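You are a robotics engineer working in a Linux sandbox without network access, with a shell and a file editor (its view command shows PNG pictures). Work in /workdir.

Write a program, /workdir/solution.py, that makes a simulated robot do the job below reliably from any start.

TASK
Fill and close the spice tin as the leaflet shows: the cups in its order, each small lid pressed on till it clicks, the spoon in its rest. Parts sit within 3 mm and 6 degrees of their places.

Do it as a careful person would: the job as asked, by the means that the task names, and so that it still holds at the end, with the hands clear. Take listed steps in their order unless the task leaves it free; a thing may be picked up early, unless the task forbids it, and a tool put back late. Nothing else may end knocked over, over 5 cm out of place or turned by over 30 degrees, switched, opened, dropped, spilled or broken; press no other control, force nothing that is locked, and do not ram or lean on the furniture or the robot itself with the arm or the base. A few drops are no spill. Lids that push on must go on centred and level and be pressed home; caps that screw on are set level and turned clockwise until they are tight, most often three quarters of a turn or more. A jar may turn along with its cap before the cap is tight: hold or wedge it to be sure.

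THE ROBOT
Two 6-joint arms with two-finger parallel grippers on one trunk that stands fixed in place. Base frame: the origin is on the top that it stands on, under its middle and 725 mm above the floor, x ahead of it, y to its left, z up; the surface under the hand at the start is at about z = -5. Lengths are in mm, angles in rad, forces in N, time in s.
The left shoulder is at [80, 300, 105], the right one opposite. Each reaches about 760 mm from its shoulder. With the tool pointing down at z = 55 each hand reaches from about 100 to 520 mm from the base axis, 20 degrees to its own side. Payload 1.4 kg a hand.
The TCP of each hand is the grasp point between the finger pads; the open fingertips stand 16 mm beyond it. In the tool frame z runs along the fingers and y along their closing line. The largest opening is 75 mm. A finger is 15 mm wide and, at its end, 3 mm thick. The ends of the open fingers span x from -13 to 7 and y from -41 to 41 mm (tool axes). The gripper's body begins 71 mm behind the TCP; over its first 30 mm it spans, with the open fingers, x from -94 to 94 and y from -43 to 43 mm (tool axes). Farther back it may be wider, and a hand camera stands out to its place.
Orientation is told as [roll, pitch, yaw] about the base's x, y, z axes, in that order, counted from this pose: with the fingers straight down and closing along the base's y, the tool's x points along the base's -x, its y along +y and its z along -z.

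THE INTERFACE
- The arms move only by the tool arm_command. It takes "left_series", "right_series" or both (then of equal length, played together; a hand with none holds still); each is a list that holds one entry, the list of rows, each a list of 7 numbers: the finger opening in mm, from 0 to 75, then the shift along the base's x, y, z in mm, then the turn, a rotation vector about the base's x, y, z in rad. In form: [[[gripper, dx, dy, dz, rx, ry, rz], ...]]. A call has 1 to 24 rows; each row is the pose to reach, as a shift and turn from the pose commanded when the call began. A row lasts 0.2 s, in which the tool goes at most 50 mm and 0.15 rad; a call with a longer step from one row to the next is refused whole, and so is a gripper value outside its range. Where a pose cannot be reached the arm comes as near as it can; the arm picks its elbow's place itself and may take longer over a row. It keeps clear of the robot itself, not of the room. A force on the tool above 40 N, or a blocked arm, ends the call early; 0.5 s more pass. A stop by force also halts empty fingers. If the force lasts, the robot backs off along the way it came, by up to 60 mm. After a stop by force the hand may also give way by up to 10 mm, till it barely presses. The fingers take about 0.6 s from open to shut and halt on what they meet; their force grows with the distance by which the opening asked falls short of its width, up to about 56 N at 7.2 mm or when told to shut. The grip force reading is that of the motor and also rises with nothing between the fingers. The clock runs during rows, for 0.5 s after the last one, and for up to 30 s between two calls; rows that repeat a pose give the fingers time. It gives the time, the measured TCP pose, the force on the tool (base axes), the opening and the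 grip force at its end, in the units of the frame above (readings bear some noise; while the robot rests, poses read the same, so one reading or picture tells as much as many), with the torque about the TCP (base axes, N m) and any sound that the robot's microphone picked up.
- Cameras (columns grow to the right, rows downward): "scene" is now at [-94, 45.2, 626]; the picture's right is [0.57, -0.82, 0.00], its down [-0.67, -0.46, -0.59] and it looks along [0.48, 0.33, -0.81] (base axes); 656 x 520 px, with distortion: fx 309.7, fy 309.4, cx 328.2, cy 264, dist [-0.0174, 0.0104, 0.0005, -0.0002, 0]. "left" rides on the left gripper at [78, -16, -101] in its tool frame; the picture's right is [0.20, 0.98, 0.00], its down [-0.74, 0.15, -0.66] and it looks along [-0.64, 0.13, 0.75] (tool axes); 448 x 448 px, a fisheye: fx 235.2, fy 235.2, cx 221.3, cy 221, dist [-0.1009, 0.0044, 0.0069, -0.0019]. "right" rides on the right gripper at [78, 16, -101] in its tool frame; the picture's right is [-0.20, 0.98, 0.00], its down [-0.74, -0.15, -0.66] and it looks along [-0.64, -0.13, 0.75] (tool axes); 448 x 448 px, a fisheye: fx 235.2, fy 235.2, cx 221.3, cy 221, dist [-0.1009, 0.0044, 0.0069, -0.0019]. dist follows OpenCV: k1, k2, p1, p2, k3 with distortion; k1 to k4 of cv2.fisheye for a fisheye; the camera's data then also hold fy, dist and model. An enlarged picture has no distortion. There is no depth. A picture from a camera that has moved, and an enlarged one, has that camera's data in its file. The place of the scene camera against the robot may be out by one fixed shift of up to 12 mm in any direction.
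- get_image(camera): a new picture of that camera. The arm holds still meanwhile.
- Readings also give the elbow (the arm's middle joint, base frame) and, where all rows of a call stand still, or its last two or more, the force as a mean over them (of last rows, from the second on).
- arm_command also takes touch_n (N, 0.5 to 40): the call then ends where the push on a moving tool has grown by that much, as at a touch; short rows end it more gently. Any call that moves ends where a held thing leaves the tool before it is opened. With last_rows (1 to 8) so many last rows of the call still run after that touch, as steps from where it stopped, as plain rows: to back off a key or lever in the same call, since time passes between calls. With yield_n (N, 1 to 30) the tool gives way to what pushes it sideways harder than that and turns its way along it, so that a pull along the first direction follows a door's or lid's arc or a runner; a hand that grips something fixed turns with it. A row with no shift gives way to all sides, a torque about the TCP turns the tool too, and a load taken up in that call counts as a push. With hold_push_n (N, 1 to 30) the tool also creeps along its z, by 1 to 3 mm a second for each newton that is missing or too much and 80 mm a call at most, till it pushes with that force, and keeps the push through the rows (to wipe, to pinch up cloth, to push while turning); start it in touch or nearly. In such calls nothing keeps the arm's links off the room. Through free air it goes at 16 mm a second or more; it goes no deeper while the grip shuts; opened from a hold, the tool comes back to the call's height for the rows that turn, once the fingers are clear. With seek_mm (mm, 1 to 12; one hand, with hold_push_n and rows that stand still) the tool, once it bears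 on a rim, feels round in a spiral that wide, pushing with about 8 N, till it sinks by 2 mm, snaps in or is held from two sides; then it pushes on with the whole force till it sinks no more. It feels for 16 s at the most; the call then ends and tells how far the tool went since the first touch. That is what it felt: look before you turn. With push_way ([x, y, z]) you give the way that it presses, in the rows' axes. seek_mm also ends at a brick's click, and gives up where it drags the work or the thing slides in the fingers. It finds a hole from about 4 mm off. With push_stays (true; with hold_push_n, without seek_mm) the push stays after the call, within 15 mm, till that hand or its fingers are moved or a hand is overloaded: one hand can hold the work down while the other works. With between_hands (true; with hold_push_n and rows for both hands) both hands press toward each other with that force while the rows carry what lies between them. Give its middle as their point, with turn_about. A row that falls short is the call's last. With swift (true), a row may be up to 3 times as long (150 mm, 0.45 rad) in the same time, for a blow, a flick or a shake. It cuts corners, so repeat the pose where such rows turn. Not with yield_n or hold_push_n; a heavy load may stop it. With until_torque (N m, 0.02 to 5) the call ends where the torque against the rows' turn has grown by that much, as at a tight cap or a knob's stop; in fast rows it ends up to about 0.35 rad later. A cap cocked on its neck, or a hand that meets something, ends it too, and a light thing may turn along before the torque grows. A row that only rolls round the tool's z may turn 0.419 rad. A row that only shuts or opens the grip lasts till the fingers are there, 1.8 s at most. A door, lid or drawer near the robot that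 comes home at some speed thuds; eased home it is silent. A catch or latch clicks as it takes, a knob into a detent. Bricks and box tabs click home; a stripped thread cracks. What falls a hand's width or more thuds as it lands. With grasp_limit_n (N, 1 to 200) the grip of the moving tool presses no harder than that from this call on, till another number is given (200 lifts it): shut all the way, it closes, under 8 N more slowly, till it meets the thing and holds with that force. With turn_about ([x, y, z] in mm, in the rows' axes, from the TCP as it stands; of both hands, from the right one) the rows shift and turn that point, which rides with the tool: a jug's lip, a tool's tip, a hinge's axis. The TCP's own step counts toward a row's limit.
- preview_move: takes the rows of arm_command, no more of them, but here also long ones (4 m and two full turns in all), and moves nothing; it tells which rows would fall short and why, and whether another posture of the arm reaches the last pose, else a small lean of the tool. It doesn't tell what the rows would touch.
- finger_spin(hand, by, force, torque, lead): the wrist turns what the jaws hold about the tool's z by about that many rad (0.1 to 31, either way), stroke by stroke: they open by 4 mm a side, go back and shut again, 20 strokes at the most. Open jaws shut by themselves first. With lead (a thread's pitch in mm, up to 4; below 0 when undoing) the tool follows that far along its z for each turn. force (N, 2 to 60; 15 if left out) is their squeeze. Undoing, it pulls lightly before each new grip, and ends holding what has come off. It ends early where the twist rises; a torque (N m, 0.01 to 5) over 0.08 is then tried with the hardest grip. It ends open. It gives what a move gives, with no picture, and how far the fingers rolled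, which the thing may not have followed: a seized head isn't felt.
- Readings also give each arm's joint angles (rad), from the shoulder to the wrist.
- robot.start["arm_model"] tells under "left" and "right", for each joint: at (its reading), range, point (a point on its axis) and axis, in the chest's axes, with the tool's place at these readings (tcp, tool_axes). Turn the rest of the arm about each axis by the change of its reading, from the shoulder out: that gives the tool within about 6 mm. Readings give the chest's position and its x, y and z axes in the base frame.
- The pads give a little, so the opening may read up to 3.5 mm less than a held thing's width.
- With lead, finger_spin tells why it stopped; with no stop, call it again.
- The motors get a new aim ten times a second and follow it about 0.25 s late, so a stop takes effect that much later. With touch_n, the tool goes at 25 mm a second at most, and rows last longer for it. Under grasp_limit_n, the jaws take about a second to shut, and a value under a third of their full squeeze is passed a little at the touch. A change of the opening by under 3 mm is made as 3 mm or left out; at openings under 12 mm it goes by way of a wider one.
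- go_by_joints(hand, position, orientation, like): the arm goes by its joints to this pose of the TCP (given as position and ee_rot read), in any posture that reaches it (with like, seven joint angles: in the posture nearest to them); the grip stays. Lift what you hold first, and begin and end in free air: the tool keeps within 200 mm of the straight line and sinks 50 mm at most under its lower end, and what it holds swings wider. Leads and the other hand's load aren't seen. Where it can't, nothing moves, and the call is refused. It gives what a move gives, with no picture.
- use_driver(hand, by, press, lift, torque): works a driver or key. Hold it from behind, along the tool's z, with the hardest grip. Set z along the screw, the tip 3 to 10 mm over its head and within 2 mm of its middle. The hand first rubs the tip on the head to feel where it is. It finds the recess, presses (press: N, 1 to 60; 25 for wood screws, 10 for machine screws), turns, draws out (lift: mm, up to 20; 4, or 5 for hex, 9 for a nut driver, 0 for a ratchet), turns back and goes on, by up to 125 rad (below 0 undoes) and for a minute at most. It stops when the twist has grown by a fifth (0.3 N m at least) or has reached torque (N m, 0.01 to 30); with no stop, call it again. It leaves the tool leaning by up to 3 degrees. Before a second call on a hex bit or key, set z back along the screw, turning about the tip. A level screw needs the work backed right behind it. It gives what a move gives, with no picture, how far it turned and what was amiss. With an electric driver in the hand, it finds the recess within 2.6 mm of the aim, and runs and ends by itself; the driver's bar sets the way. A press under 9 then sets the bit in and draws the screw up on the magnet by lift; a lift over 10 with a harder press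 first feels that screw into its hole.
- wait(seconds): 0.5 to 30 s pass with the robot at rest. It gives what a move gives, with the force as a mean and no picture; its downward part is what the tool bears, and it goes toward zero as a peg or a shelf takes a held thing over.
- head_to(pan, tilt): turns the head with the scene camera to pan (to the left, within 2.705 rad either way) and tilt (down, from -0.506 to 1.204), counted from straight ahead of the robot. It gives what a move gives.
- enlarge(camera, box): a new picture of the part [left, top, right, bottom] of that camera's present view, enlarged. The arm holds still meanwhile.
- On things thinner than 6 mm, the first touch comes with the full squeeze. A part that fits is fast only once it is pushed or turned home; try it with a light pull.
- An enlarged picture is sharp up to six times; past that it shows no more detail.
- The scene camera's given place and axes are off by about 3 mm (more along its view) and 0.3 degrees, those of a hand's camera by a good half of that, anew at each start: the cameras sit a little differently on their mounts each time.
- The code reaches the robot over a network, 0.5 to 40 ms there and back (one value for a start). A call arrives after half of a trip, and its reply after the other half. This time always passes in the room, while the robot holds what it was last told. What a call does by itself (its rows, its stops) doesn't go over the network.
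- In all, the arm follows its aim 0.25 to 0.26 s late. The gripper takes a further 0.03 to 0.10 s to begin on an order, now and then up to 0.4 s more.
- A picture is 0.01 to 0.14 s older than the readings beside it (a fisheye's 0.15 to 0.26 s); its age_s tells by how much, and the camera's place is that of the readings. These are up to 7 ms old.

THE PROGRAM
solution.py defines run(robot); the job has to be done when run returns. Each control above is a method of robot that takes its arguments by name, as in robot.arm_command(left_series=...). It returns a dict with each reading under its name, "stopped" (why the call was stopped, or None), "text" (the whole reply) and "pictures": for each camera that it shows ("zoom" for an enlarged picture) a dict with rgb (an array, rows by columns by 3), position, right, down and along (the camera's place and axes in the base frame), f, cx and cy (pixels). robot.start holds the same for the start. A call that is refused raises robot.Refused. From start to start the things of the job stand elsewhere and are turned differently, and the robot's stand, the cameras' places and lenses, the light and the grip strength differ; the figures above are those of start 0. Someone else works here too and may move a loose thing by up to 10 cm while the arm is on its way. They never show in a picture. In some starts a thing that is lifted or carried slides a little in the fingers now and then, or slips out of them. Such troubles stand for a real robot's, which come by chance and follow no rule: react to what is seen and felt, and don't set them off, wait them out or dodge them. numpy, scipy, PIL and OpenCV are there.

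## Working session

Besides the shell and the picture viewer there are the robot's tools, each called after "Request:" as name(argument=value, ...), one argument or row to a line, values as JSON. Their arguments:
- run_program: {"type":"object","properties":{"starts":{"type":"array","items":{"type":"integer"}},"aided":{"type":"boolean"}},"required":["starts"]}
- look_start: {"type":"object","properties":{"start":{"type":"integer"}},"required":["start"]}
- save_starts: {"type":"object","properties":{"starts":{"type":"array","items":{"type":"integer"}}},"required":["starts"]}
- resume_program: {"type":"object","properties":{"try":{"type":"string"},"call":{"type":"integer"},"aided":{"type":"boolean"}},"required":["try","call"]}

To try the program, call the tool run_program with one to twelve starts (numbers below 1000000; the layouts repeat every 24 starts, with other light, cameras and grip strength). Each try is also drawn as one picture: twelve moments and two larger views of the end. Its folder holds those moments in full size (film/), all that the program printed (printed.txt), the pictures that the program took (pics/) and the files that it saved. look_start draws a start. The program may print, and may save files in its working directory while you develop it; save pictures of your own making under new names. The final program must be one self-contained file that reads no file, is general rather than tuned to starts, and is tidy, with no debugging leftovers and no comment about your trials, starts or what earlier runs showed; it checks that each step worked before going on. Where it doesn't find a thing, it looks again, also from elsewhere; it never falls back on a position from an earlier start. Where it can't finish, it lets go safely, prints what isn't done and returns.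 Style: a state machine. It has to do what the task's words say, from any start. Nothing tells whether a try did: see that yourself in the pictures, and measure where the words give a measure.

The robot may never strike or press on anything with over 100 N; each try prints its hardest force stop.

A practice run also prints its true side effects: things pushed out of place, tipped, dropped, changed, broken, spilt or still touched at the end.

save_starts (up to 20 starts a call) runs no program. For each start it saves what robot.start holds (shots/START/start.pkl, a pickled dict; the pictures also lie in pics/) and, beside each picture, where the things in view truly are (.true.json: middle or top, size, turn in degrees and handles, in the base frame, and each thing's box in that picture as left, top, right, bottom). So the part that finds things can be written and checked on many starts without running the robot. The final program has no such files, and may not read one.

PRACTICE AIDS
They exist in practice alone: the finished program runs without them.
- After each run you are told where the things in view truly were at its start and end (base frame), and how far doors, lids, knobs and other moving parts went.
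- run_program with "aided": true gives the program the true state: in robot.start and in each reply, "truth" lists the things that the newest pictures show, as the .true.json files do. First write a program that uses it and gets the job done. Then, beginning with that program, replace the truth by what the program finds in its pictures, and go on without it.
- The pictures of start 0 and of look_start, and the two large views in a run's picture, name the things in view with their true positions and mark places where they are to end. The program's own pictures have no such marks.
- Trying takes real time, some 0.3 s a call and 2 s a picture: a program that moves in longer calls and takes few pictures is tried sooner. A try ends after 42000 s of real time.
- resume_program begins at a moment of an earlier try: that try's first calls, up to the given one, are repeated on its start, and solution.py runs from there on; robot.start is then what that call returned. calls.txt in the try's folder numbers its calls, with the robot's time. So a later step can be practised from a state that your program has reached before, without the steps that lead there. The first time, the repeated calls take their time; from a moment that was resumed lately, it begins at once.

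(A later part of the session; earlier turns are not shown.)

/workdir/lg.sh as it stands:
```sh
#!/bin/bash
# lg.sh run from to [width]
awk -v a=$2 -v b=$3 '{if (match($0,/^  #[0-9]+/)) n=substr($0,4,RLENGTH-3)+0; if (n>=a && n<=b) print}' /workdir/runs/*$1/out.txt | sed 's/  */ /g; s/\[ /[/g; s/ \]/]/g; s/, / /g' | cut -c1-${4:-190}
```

```bash
cd /workdir && cat dev/o_f.py; cat dev/hook.py; ./lg.sh 023_start77 120 200 200
```

```text
FAULTS = {
 74: [('CARRY','salt cup','tin',50,-40),('CARRY','chilli cup','tin',-15,12),('CARRY','lid of the mustard cup','tin',56,18),('CARRY','lid of the cumin cup','tin',8,-20),('CARRY','big lid','tin',0,-80),('CARRY','spoon','tin',60,0)],
 75: [('APPROACH','lid of the salt cup','part',25,10),('APPROACH','big lid','part',30,80),('APPROACH','spoon','part',-60,-50),('CARRY','big lid','tin',20,-15),('CARRY','spoon','tin',-10,20)],
 76: [('CARRY','big lid','drop',45,0),('CARRY','spoon','drop',45,0),('PUT_BACK','spoon','drop',35,0),('ALIGN','spoon','drop',25,0),('ALIGN','big lid','drop',0,0)],
 77: [('ALIGN','lid of the chilli cup','drop',30,0),('ALIGN','lid of the fennel cup','drop',30,0),('ALIGN','turmeric cup','drop',0,0)],
}.get(int(os.getcwd().split('start')[-1]) if 'start' in os.getcwd() else 0, [])
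def OPTIONS(A, state, nxt):
    for f in FAULTS:
        if f[:2] == (nxt.name, A.step.name):
            FAULTS.remove(f); print('FAULT', f)
            if f[2] == 'drop':
                if f[3]: h = A.arm.pose(); A.arm.go(A.arm.raised(h, h[2, 3] + f[3]))
                A.arm.set_fingers(min(A.handling.width + 14, 75)); return State.RECOVER
            p = A.tin if f[2] == 'tin' else A.part
            p.local = shift(*f[3:]) @ p.local
            return


# ---------------------------------------------------------------- DEV HOOK
import sys, pickle, time, os, traceback
np.set_printoptions(precision=1, suppress=True, linewidth=200)
cv2.setNumThreads(1)
KIND = {TIN: 'T', CUP: 'c', SMALL_LID: 'l', BIG_LID: 'B', SPOON: 'S'}
def nm(p): return KIND[p.shape] + (str((p.slot.start - 39) // 6 % 7) if p.shape in (CUP, SMALL_LID) else '')
def six(a, b=np.eye(4)): return difference(a, b) * [1, 1, 1, 57.3, 57.3, 57.3]
def snap(S):
    return dict(e=S.arm_errors.copy(), c=S.covariance.copy(), j=S.joints, o=S.opening,
                f=[(S.frames.index(f.parent) if f.parent else None, f.local.copy(), f.known, f.unsure, dict(f.colours), f.sightings, f.last_heading) for f in S.frames])
class Spy:
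    def __init__(s, robot):
        s.r = robot; s.start = robot.start; s.Refused = robot.Refused; s.n = 0; s.truth = {}; s.t = 0; s.texts = open('texts.txt', 'w'); os.makedirs('obs', exist_ok=True)
    def __getattr__(s, name):
        def call(**k):
            r = getattr(s.r, name)(**k); s.n += 1; s.last = r
            s.texts.write(f"#{s.n} {name} {k}\n{r['text']}\n{r.get('truth') if r['pictures'] else ''}\n"); s.texts.flush()
            if name == 'arm_command':
                s.t = r['time_s']; rows = k['left_series'][0]
                extra = [l for l in r['text'].split('\n') if l and not l.startswith(('right', 'chest', 'head', 'left', 'time', 'stops so'))]
                print(f"  #{s.n} t{s.t:.0f} {len(rows)}r g{rows[-1][0]:.0f}", np.array(rows[-1][1:]) * [1, 1, 1, 57.3, 57.3, 57.3], 'p', r['left_position'], 'F', r['left_ft_force'], 'o', r['left_opening'], [e[:90] for e in extra] or '')
            if name == 'enlarge':
                d = dict(r['pictures']['zoom']); d['rgb'] = cv2.imencode('.png', d['rgb'], [cv2.IMWRITE_PNG_COMPRESSION, 1])[1]
                pickle.dump((d, k['camera'], snap(s.A.scene), r.get('truth')), open(f'obs/{s.n}.pkl', 'wb'))
            return r
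        return call
def describe(A, hold):
    site = A.target(); c = site.placing([hold]); cost = c.min(); i, _, j = np.unravel_index(c.argmin(), c.shape); spin, slide = site.spins[j], A.handling.slides[i]; h = (shift(z=slide) @ site.pose @ spin @ hold)[None]
    gap = site.clearance(carry_many(h, np.vstack([finger_points(A.handling.width, s, np.arange(-16, 34, 1.5), 5) for s in (-1, 1)])))[0]
    return [f'cost {cost:.1f} yaw {heading(h[0]) / DEG:.0f} slide {slide} gap {gap:.1f} own {own_clearance(A.scene, h)[0]:.0f} margin {joint_margin(A.scene.read_joints(shift(z=site.rise - slide) @ h))[0]:.2f}']
def run(robot):
    out = sys.stdout; sys.stdout = open('out.txt', 'w', buffering=1); t0 = time.process_time()
    spy = Spy(robot); A = Assembly(spy); spy.A = A; S = A.scene; notes = []
    observe, search, advance = S.observe, S.search, A.advance
    def obs(picture, *a, **k):
        seen, exp = observe(picture, *a, **k); e = ''
        if A.step and A.grip and A.step.part is not None and A.part.known:
            if A.part.parent is not None: e = f"seat{six(S.pose(A.part), A.seat_pose())}"
            if A.part.parent in (None, S.hand): e += f" hand{six(inverse(A.arm.pose()) @ S.pose(A.part) @ A.grip.hold)}"
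        print(f"  #{spy.n} {picture.camera.name[0].upper()}", ' '.join(f'{nm(p)}:{v * 100:.0f}' for p, v in seen.items()), 'MISS ' * any(p not in seen for p in exp) + ' '.join(nm(p) for p in exp if p not in seen), e)
        pickle.dump((snap(S), [S.frames.index(p) for p in seen]), open(f'obs/{spy.n}b.pkl', 'wb'))
        return seen, exp
    def srch(picture, *a, **k):
        before = S.known_parts(); t = time.process_time(); search(picture, *a, **k)
        if S.known_parts() != before: print(f"  #{spy.n} search {time.process_time() - t:.1f}s", *[f'{nm(p)}{six(S.pose(p))[[0, 1, 2, 5]]}' for p in S.known_parts() if p not in before])
        pickle.dump((snap(S), [S.frames.index(p) for p in S.known_parts()]), open(f'obs/{spy.n}b.pkl', 'wb'))
    def adv(state):
        print(state.name, A.step.name if A.step and state is not State.CHOOSE else '', f'cpu{time.process_time() - t0:.0f}')
        nxt = advance(state)
        if nxt in (State.RECOVER, State.SURVEY) or (state, nxt) in ((State.PRESS, State.ALIGN), (State.APPROACH, State.SEEK), (State.APPROACH, State.CHOOSE)) or (state is State.CHECK and not A.step.done): notes.append(f'{state.name}>{nxt.name[:3]}@{spy.n}')
        if state is State.APPROACH and A.grip: print('  plan lean', round(slant(A.grip.hold) / DEG), 'tip', carry(turn(z=-heading(A.grip.hold)) @ A.grip.hold, TIP * UP), 'open', A.grip.opening, 'yaw', round(heading(A.arm.pose()) / DEG), 'skew', round((heading(A.grip.reach) - heading(A.grip.hold)) / DEG))
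        if state is State.CARRY and A.part.parent is S.hand: print('  aim', *describe(A, inverse(A.part.local)))
        if state in (State.SURVEY, State.WITHDRAW): print('  colours', *[S.colour(p).round() for p in S.parts if p.colours], 'arm', S.arm_errors * np.r_[[57] * 6, 1, 1, 1, [57] * 6], 'seat', six(S.hand_camera.local, CAMERA_SEAT))
        return OPTIONS(A, state, nxt) or nxt
    S.observe, S.search, A.advance = obs, srch, adv
    try: A.run()
    except Exception: traceback.print_exc(file=sys.stdout); notes.append('CRASH')
    finally: sys.stdout.flush(); sys.stdout = out
    print('undone', [s.name for s in A.steps if not s.done][:1], notes, f'cpu {time.process_time() - t0:.0f}')
def OPTIONS(A, state, nxt): pass
 #120 L c2:95 c3:88 c4:89 hand[-1.5 -0.4 -3.3 -0.2 0.3 -0.1]
 #121 t179 3r g75 [0.6 0.3 -3. -0.3 -0. -0.1] p [198.8 571.7 44.7] F [-0.1 -0.4 1.1] o 74.9 
 #122 L c2:94 c3:92 c4:88 hand[-0.5 -0.4 -0.4 0. 0. -0.2]
 #123 t182 4r g0 [0. 0. 0. 0. 0. 0.] p [199.2 571.6 44.8] F [0.3 0.4 0.3] o 57.3 
 #124 t183 5r g0 [0.1 -0.2 12.1 0. 0. -0.] p [198.9 571.7 54.3] F [0.7 -0.7 -1.3] o 57.3 
 #125 L c2:87 c3:91 c4:89 seat[-131.9 273.8 5.3 0.1 0.7 123.2] hand[-0.6 -0.1 -0.1 0.1 0.1 -0.1]
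CARRY turmeric cup cpu56
 #126 t189 23r g0 [125.4 -257.3 68.8 -2.4 -2.7 -107.8] p [325.7 315.5 123.8] F [0.2 -1.1 -1.0] o 57.3 
 #127 L T:90 c5:92 c6:93 B:89 c4:93 seat[-2.6 4.1 75.4 -0.3 0.5 0.2] hand[-0.6 -0.1 -0.1 0. 0.2 -0.]
 #128 t191 7r g0 [-2.3 -1.2 -31.5 0.3 -0.4 -0.2] p [322.3 314.0 92.7] F [-0.2 -0.2 -0.4] o 57.3 
 #129 L T:80 c1:100 c5:96 c6:93 B:86 c4:93 seat[-5.8 2.3 44.2 -0. 0.3 -0.2] hand[-0.5 -0.1 -0.1 0. 0.2 -0.]
 aim cost 1.9 yaw -48 slide 4 gap 3.5 own 100 margin 0.49
FAULT ('ALIGN' 'turmeric cup' 'drop' 0 0)
 #130 t192 2r g72 [0. 0. 0. 0. 0. 0.] p [322.8 314.0 92.2] F [0.8 0.5 -0.3] o 72.3 
RECOVER turmeric cup cpu56
RELEASE turmeric cup cpu56
 #131 t193 2r g75 [0. 0. 0. 0. 0. 0.] p [323.1 313.0 92.7] F [-0.5 1.2 -0.5] o 74.9 
 #132 t196 9r g75 [0.1 -0.2 48. 0. 0. -0.] p [322.5 313.1 140.1] F [-0.7 -0.8 -1.4] o 74.9 
CHECK turmeric cup cpu56
 #133 L T:94 c1:90 c5:89 c6:96 l0:98 l1:96 l3:100 B:86 MISS c4 seat[-5.2 2.4 0. -0. -0.2 -0.3]
 #134 t199 13r g75 [48.4 -2.7 -2.4 13.7 29.3 48.7] p [371.1 309.9 138.3] F [-1.4 -0.6 0.0] o 74.9 
 #135 L T:91 c1:90 c5:88 c6:94 MISS c4 seat[-5.4 1.9 -0. -0. -0.2 -0.4]
 #136 t203 15r g75 [-235.8 268.4 2.8 4.3 -3.8 72.6] p [135.2 578.9 141.4] F [0.4 0.0 -0.2] o 74.9 
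 #137 S T:85 c0:95 c1:92 c5:77 c6:88 l0:98 MISS c4 seat[-5.2 2. -0. -0. -0.2 -0.3]
CHECK turmeric cup: it is not on its seat
CHOOSE cpu57
SURVEY turmeric cup cpu57
 #138 t205 5r g75 [-0.6 0. -0.4 0.3 0. -0.1] p [134.3 578.4 141.1] F [-0.5 -0.2 -0.3] o 74.9 
 #139 S T:81 c0:96 c1:90 c3:68 c6:81 l0:98 l1:98 l6:98 B:87 c5:62 
 #140 S l0:98 l1:97 l2:99 l3:98 l4:100 l6:98 B:89 
 #141 S T:69 c1:87 l0:98 l1:96 l2:99 l3:97 l4:100 l5:100 l6:100 B:88 c5:60 c6:62 
 #141 search 0.7s c4[273.4 385.4 33.7 -108.3]
 #142 S l0:99 l1:98 l2:97 l3:98 l4:100 l5:100 l6:100 B:83 
 #143 S l3:98 l4:100 l5:100 B:89 
 #144 S T:86 c0:97 c3:67 c4:75 c6:82 c5:62 
 #145 S c0:97 c3:72 
 #146 S T:97 c0:97 c3:74 c4:72 c6:83 
 #147 L c2:82 c3:94 
 colours [22. 5. 12.] [16. 1. 3.] [39. -13. 27.] [43. 13. 11.] [42. 11. 40.] [54. -1. 5.] [29. 31. 24.] arm [0.5 0.2 0.6 -2.4 1.2 1. 1. 3.6 -7.6 -0. -0.9 -0.1 0.2 0.1 0.2] seat [-0.7 -2. 2.4 -0.2 0.2 
CHOOSE cpu62
APPROACH turmeric cup cpu62
 #148 t221 12r g75 [129.4 -203.3 -27.4 24.7 -5.4 -9.2] p [264.3 376.4 113.5] F [0.5 -0.7 1.1] o 74.9 
 #149 L T:90 c0:81 c1:93 c2:93 c3:95 c5:80 c6:79 MISS c4 hand[-21. -0.9 -28.9 0.4 -0.3 0.2]
 plan lean 36 tip [1.5 0. 26.6] open 75.0 yaw 66 skew 0
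SEEK turmeric cup cpu70
 #150 L T:89 c0:77 c1:91 c2:90 c3:96 c5:79 c6:77 
 #150 search 1.0s c4[169.2 568.7 33.6 -108.1]
 #151 S T:75 c0:98 c1:90 c6:86 l0:98 l6:99 c5:65 hand[82.9 176.7 -99.9 -9.2 2. 6.7]
CHOOSE cpu72
APPROACH turmeric cup cpu72
 #152 t233 11r g75 [-105.5 180.3 3.5 -6.9 -11. 5.8] p [157.3 555.1 115.1] F [-0.5 -0.7 -0.8] o 74.9 
 #153 L c0:97 c2:83 c3:78 S:87 MISS c4 hand[-15.2 4.8 -30.2 -0.9 0.4 -0.3]
 plan lean 36 tip [1.5 0. 26.6] open 75.0 yaw 73 skew 0
SEEK turmeric cup cpu80
 #154 L c0:96 c2:88 c3:80 S:86 
 #154 search 0.8s c4[398. 629.9 34. -108.]
 #155 S hand[75.5 -201.4 -121.9 9.6 -2. -6.9]
CHOOSE cpu81
APPROACH turmeric cup cpu81
 #156 t246 11r g75 [130.4 96. -33.7 8.7 6. -17.1] p [289.4 650.4 83.6] F [0.5 0.7 0.6] o 74.9 
 #157 L c2:83 c3:98 S:89 c4:64 hand[-22.9 2.6 -30.8 0.7 0. 0.]
 plan lean 36 tip [1.5 -0. 26.6] open 75.0 yaw 55 skew 0
GRASP turmeric cup cpu90
 #158 t248 5r g75 [-2.3 1.4 -34.5 0.3 0.5 0.4] p [285.6 652.7 49.5] F [-0.2 -0.6 1.0] o 74.9 
 #159 L c2:85 c3:96 hand[-2.7 -1. -3.3 -0.2 -0. 0.2]
 #160 t250 3r g75 [0.7 -0.7 -3.8 -0.1 -0.2 0.] p [286.6 652.5 45.6] F [-0.1 -0.2 0.6] o 74.9 
 #161 L c2:87 c3:96 hand[-0.6 -1. 0. -0.2 -0.1 0.2]
 #162 t251 3r g75 [0.5 -1. 0.1 -0.1 -0.3 0.1] p [286.4 651.8 44.4] F [1.1 2.2 -0.4] o 74.9 
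 #163 L c2:86 c3:97 hand[0.8 -0.3 0.6 0.3 -0. 0.]
 #164 t252 3r g75 [0.5 0.1 1.4 0.1 0.2 0.2] p [287.4 651.5 45.9] F [0.5 0.5 -1.5] o 74.9 
 #165 L c2:88 c3:94 hand[-0.2 -0.6 -0.2 0. -0.1 -0.3]
 #166 t255 4r g0 [0. 0. 0. 0. 0. 0.] p [287.0 651.4 46.2] F [-0.3 0.2 -0.1] o 56.6 
 #167 t256 5r g0 [0.1 -0.1 12. 0. 0. -0.] p [286.6 651.0 56.6] F [0.4 0.1 -1.9] o 56.6 
 #168 L c3:100 c2:85 seat[-42. 352.4 6.1 -0. 0.8 109.1] hand[-0.5 -0.2 -0.3 -0.1 0.1 0.1]
CARRY turmeric cup cpu91
 #169 t262 24r g0 [37.9 -335.9 73.3 -2.6 -3.1 -108.6] p [325.9 316.1 131.9] F [0.1 0.7 -1.3] o 56.6 
 #170 L T:91 c5:88 c6:91 l1:100 B:90 c2:95 seat[-2.8 3.9 81.1 -0.4 0.1 0.2] hand[-0.5 -0.3 -0.1 -0.1 -0. 0.1]
 #171 t264 7r g0 [-1.8 -0.9 -37.1 0.4 -0.1 -0.2] p [331.6 307.0 104.5] F [-0.5 -0.5 11.9] o 56.6 
 #172 L T:74 c6:86 B:85 c5:85 MISS c2 seat[5.5 -10.3 56.4 -3.9 -3. -1.3] hand[-0.5 -0.3 -0.4 -0.1 -0.1 0.1]
CARRY turmeric cup: it does not show in the fingers
 aim cost 1.5 yaw -53 slide 4 gap 5.0 own 113 margin 0.45
RECOVER turmeric cup cpu91
PUT_BACK turmeric cup cpu91
 #173 t269 22r g0 [-46.4 343.1 -23.5 2.6 8. 109.2] p [286.2 658.1 83.2] F [-0.1 -5.3 18.0] o 56.6 
 #174 t271 4r g0 [-0.2 0.4 -27.1 0. -0. 0.] p [294.8 673.2 68.6] F [-4.3 -9.1 26.4] o 57.0 
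 #175 t273 8r g0 [-8. -21.2 -23. -1.1 2.6 0.2] p [297.7 676.9 60.7] F [-3.8 -7.7 33.0] o 57.3 
 #176 t274 2r g62 [0. 0. 0. 0. 0. 0.] p [297.0 671.9 49.3] F [0.2 1.3 15.6] o 62.1 
 #177 t276 9r g62 [0.4 -0.6 48.1 0. 0. -0.] p [271.8 638.6 68.9] F [0.1 1.1 -0.7] o 62.1 
SEEK turmeric cup cpu91
 #178 L c4:64 c2:60 MISS c3 S hand[25.5 2.7 -27.2 -4.4 9.7 1.5]
 #178 search 2.4s c3[192.8 865.1 0.3 0.]
 #179 S MISS T c0 c4 c3 c1 hand[25.5 2.7 -27.2 -4.4 9.7 1.5]
 #179 search 1.2s c0[175.6 600.3 33.8 -0.5]
SURVEY turmeric cup cpu96
 #180 t284 12r g62 [-136.5 -57.4 72.9 -20.2 7.2 18.8] p [133.6 581.2 141.8] F [-0.1 1.5 -0.5] o 62.1 
 #181 S l0:97 l1:98 l6:98 B:84 MISS T c5 c1 c6 hand[111.2 -129.8 -96.9 -7.6 -11.3 -17.3]
 #182 S l0:98 l1:97 l2:99 l3:97 l4:100 l6:98 B:89 hand[111.2 -129.8 -96.9 -7.6 -11.3 -17.2]
 #183 S l0:98 l1:97 l2:100 l3:99 l4:100 l5:100 l6:99 B:89 hand[111.2 -129.8 -96.9 -7.6 -11.3 -17.2]
 #184 S l0:99 l1:98 l2:97 l3:97 l4:100 l5:100 l6:99 B:83 hand[111.2 -129.8 -96.9 -7.6 -11.3 -17.2]
 #185 S l3:99 l4:100 l5:100 B:89 hand[111.2 -129.8 -96.9 -7.6 -11.3 -17.2]
 #186 S hand[111.2 -129.8 -96.9 -7.6 -11.3 -17.2]
 #187 S hand[111.2 -129.8 -96.9 -7.6 -11.3 -17.2]
 #188 S hand[111.2 -129.8 -96.9 -7.6 -11.3 -17.2]
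 #189 L c2:60 MISS c0 hand[98.7 -140.5 -92.8 -6.3 -11.4 -16.2]
 #189 search 2.0s c0[190.8 636.4 -0. -0.5] c3[214.5 688.7 0.1 0.] S[154.4 836.2 69.6 -179.]
 #190 t303 18r g62 [285.6 -379.4 -5.3 -0.5 -1.9 -89.9] p [419.4 201.3 137.8] F [-0.7 -0.5 -0.1] o 62.1 
 #191 S l0:93 l1:93 l6:100 B:88 hand[-253.9 412. -36.1 17. -10.2 71.3]
 #192 S l0:97 l1:95 l2:99 l3:97 l4:100 l6:100 B:90 hand[-253.9 412. -36.1 17. -10.2 71.3]
 #193 S l0:97 l1:93 l2:98 l3:99 l4:100 l5:100 l6:100 B:90 hand[-253.9 412. -36.1 17. -10.2 71.3]
 #194 S l0:98 l1:94 l2:97 l3:97 l4:100 l5:100 l6:100 B:85 hand[-253.9 412. -36.1 17. -10.2 71.3]
 #195 S l3:98 l4:100 l5:100 B:89 hand[-253.9 412. -36.1 17. -10.2 71.3]
 #196 S c0:80 c3:76 MISS c2 hand[-254. 412.1 -36.1 17. -10.2 71.3]
 #196 search 1.8s T[309.9 608.8 -0.1 -3.2] c1[314. 670.1 4.2 57.] c2[358.1 651.4 1. 3.5] c4[331.4 616.9 33.9 -108.7] c5[308.8 610. 4.6 -68.6] c6[363. 635.6 4.4 -63.2]
 #197 L B:96 hand[-200.2 409. -57. 29. -23.3 68.5]
 colours [27. 6. 13.] [16. 1. 3.] [28. 6. 25.] [36. 11. 9.] [30. 6. 24.] [54. -1. 5.] [29. 31. 24.] arm [0.6 0.2 0.6 -2.4 1.2 1. 1.2 3.5 -7.3 -0.1 -0.9 -0.1 0.2 -0. 0.1] seat [-0.7 -2. 2.2 -0.1 0.2 -0
CHOOSE cpu117
APPROACH turmeric cup cpu117
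APPROACH turmeric cup: no grip reaches both it and its seat
RECOVER turmeric cup cpu150
 #198 t341 2r g66 [0. 0. 0. 0. 0. 0.] p [419.4 201.2 137.8] F [-1.2 0.7 0.5] o 66.2 
 #199 t343 8r g66 [-0.1 0.1 29.7 -0. -0. 0.] p [419.5 200.2 167.3] F [-2.1 0.9 -1.1] o 66.2 
SEEK turmeric cup cpu150
 #200 L B:94 
```

```bash
cd /workdir/dev && export OMP_NUM_THREADS=1 && python3 rep.py 4 450 023_start77:129a 023_start77:133r 023_start77:135r 023_start77:137r 023_start77:170r 023_start77:172r 023_start77:178r 023_start77:179r; cat rep.py | head -60
```

```text
import os; os.environ['OMP_NUM_THREADS']=os.environ['OPENBLAS_NUM_THREADS']='1'
import sys,glob; sys.path.insert(0,'/workdir/dev')
from sol import *
import geo
def blank():
    S=Scene(); t=S.add_part('tin',TIN)
    for n,s in enumerate(leaflet(t)): S.add_part(f'part {n}',s.shape)
    return S
def restore(sn):
    S=blank(); S.arm_errors=sn['e']; S.covariance=sn['c'].copy(); S.joints=sn['j']; S.opening=sn['o']
    for f,(p,l,k,u,c,*x) in zip(S.frames,sn["f"]): f.sightings,f.last_heading=x or (5,0.); f.parent=None if p is None else S.frames[p]; f.local=l; f.known=k; f.unsure=u; f.colours=c
    return S
def rdir(run): return glob.glob(f'/workdir/runs/*{run}')[0] if not os.path.isdir(run) else run
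def load(run,n,after=False):
    d,cam,sn,truth=pickle.load(open(f'{rdir(run)}/obs/{n}.pkl','rb')); d['rgb']=cv2.imdecode(d['rgb'],1)
    if after and os.path.exists(f'{rdir(run)}/obs/{n}b.pkl'): sn=pickle.load(open(f'{rdir(run)}/obs/{n}b.pkl','rb'))[0]
    S=restore(sn); pic=S.picture(d,S.hand_camera if cam=='left' else S.head_camera); pic.truth=truth
    return S,pic
def overlay(S,pic,s=1.0,draw=True):
    im=cv2.resize(pic.rgb,None,fx=s,fy=s,interpolation=cv2.INTER_CUBIC)
    for p in S.known_parts() if draw else ():
        t=S.trace(pic,p)
        if len(t.points): geo.draw(im,S.projection(pic,p,t,None)[0][::2],(0,255,255) if p.parent is S.hand else (255,0,255),s)
    return im
if __name__=='__main__':
    # rep.py cols size run:n[a|r] ...   a = after fit, r = raw
    ims=[]
    for a in sys.argv[3:]:
        if ':' in a: run,a=a.split(':')
        S,pic=load(run,int(a.strip('ar')),'a' in a); im=overlay(S,pic,int(sys.argv[2])/pic.size[0],'r' not in a); cv2.putText(im,run+':'+a,(3,14),0,.5,(255,255,0)); ims.append(im)
    geo.sheet(ims,int(sys.argv[1]))
```

View /workdir/pics/a.png

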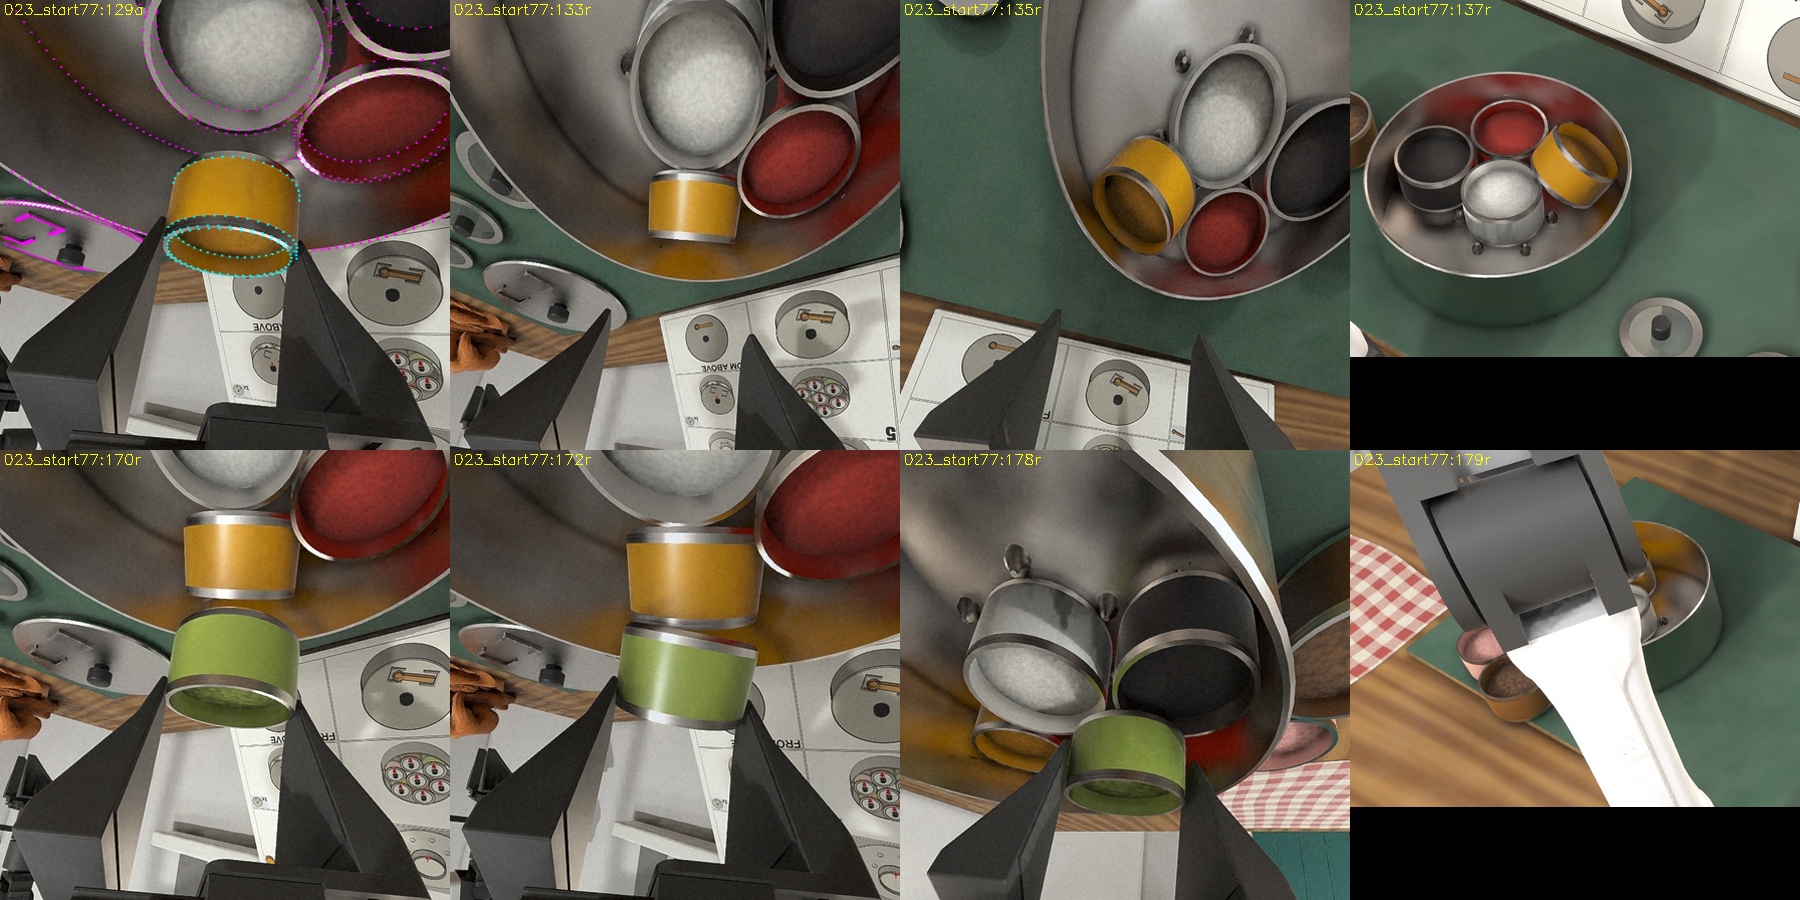

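```bash
cd /workdir && ./lg.sh 023_start76 560 600 220; grep -n "APPROACH, spoon\|search" runs/023_start76/out.txt | tail -12 | cut -c1-200; cd dev; export OMP_NUM_THREADS=1; python3 rep.py 4 450 023_start76:566r 023_start76:568a 023_start76:570a 023_start76:572a 023_start76:574a 023_start76:574r 023_start76:590a 023_start76:590r
```

```text
 #560 t733 7r g0 [0.7 -3.1 -23.4 0.3 0.2 -0.4] p [256.3 334.2 112.8] F [1.0 1.3 0.0] o 11.3 
 #561 L B:92 S:93 seat[4.1 -0.4 15.6 -0. 0.1 -0.1] hand[-0.3 -0.1 0.4 -0.1 -0.2 -0.]
 aim cost 4.7 yaw 80 slide 0 gap 2.3 own 55 margin 0.22
FAULT ('ALIGN' 'spoon' 'drop' 25 0)
 #562 t735 5r g0 [0. -0.2 25. -0. -0. -0.] p [257.5 334.3 136.2] F [-1.1 -0.2 -1.2] o 11.3 
 #563 t736 2r g25 [0. 0. 0. 0. 0. 0.] p [257.4 335.1 136.8] F [-0.8 -0.1 -0.9] o 25.2 
RECOVER spoon cpu158
RELEASE spoon cpu158
 #564 t737 2r g29 [0. 0. 0. 0. 0. 0.] p [257.2 335.0 136.6] F [0.0 -1.2 -1.0] o 29.4 
 #565 t739 9r g29 [0.1 -0.5 46.2 -0. -0. -0.] p [257.6 334.7 182.7] F [-1.0 -0.1 -1.3] o 29.4 
CHECK spoon cpu158
 #566 L B:90 S:73 seat[-4.6 0.4 -0.8 -3.3 -2.4 -7.3]
 #567 t743 16r g29 [33. -32.9 -42.9 2. 2.9 -79.7] p [289.9 301.2 139.8] F [-1.5 0.0 -1.0] o 29.4 
 #568 L B:84 S:81 seat[-6.6 2.8 -0.7 6. 15.2 -10.4]
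 #569 t747 15r g29 [-156.9 300.3 6.5 4.9 -4.4 74.5] p [134.5 600.9 146.5] F [-0.1 -1.7 0.1] o 29.4 
 #570 S B:90 T:81 S:77 seat[-5.9 3.5 -2.1 4.4 8.3 -11.1]
CHECK spoon: it is not on its seat
CHOOSE cpu159
APPROACH spoon cpu159
 #571 t758 12r g19 [129. -243.3 -14.7 -1.7 8.2 -24.9] p [262.7 358.7 132.0] F [1.6 0.3 -0.3] o 18.5 
 #572 L B:91 S:90 hand[-3.6 -8.3 -35.8 3.2 0.1 18.3]
 plan lean 5 tip [55.4 0. 2.4] open 19 yaw 49 skew -20
GRASP spoon cpu167
 #573 t760 5r g19 [0.8 -2.4 -33. 0.5 1.6 -1.4] p [265.2 355.3 101.1] F [2.7 1.1 9.3] o 18.9 
 #574 L B:94 MISS S hand[-1.2 0.4 -6.6 2.4 0.5 19.7]
GRASP spoon: it is no longer between the fingers
RECOVER spoon cpu167
 #575 t761 2r g23 [0. 0. 0. 0. 0. 0.] p [264.1 355.4 99.9] F [0.1 0.1 2.1] o 22.9 
 #576 t764 9r g23 [-0. -0.4 48. -0. -0. -0.] p [263.3 355.5 146.5] F [-1.4 0.4 -1.6] o 22.9 
SEEK spoon cpu167
 #577 L B:93 
 #578 S T:79 B:88 
SURVEY spoon cpu168
 #579 t768 13r g23 [-132.3 246.8 0.5 1.5 -9.3 26.5] p [130.5 602.0 147.4] F [0.0 -2.1 -0.8] o 22.9 
 #580 S T:78 B:88 
 #581 S B:82 
 #582 S T:77 B:80 
 #583 S 
 #584 S 
 #585 S B:88 
 #586 S 
 #587 S B:92 
 #588 L 
 #588 search 0.4s S[-66.6 785.1 69.5 171.2]
 colours [38. 7. 13.] [31. 2. 1.] [53. 15. 10.] [47. -14. 28.] [37. 38. 27.] [73. 0. 1.] [56. 12. 53.] arm [-0.2 0.6 0.8 2.9 -0.6 1.9 8. 2.2 -11.1 -0.2 -1.2 0.1 0.4 0.2 0.1] seat [-0.4 -1.7 3.3 -0. -0. -0.2]
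CHOOSE cpu173
APPROACH spoon cpu173
 #589 t783 17r g60 [-164.7 184.5 3.4 29.3 7.8 84.3] p [-32.9 787.2 150.7] F [-0.2 0.8 0.5] o 59.8 
 #590 L MISS S hand[-19.4 -0.8 -30.1 6. -0.3 8.3]
 plan lean 35 tip [-32.5 0. 4.5] open 60 yaw 161 skew -10
SEEK spoon cpu180
 #591 L 
 #592 S 
SURVEY spoon cpu181
 #593 t788 17r g60 [165.3 -184.2 -4.2 -28.7 -7.8 -84.6] p [131.6 603.4 146.4] F [0.0 2.4 -0.1] o 59.8 
 #594 S T:77 B:88 
 #595 S B:82 
 #596 S T:75 B:80 
 #597 S 
 #598 S 
 #599 S B:87 
 #600 S 
6:  #5 search 1.5s l1[227.9  95.6   0.   -0. ] l2[159.  108.2   0.    0. ] l3[212.9  12.9   0.    0. ] B[347.7   6.5  -0.   -9.4]
8:  #6 search 0.7s l4[145.2  24.7   0.    0. ] l5[175.2 190.1   0.    0. ]
10:  #7 search 0.8s l6[129.7 -57.8   0.   -0. ]
23:  #19 search 1.1s c3[346.3 636.9  -0.   -0. ] c4[276.6 734.2  -0.   -0. ] c5[261.8 652.1   0.   -0. ] c6[246.9 569.8   0.    0. ] S[406.8 711.   -0.  -10.3]
81:  #61 search 1.3s c1[229.2 457.6  -0.1  -0.2]
627:  #462 search 0.8s B[346.8   7.3  -0.7 -10.1]
685:  #502 search 0.8s S[413.6 723.8  -1.7  -4.1]
714:  #523 search 0.6s S[411.2 722.8   1.1 -10.6]
805:  #588 search 0.4s S[-66.6 785.1  69.5 171.2]
894:  #670 search 0.4s S[ 317.3 1018.3   -0.2  -15.6]
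899:APPROACH, spoon: no grip reaches both it and its seat
997:  #765 search 0.6s S[ 494.6  705.7   68.9 -101.4]
```

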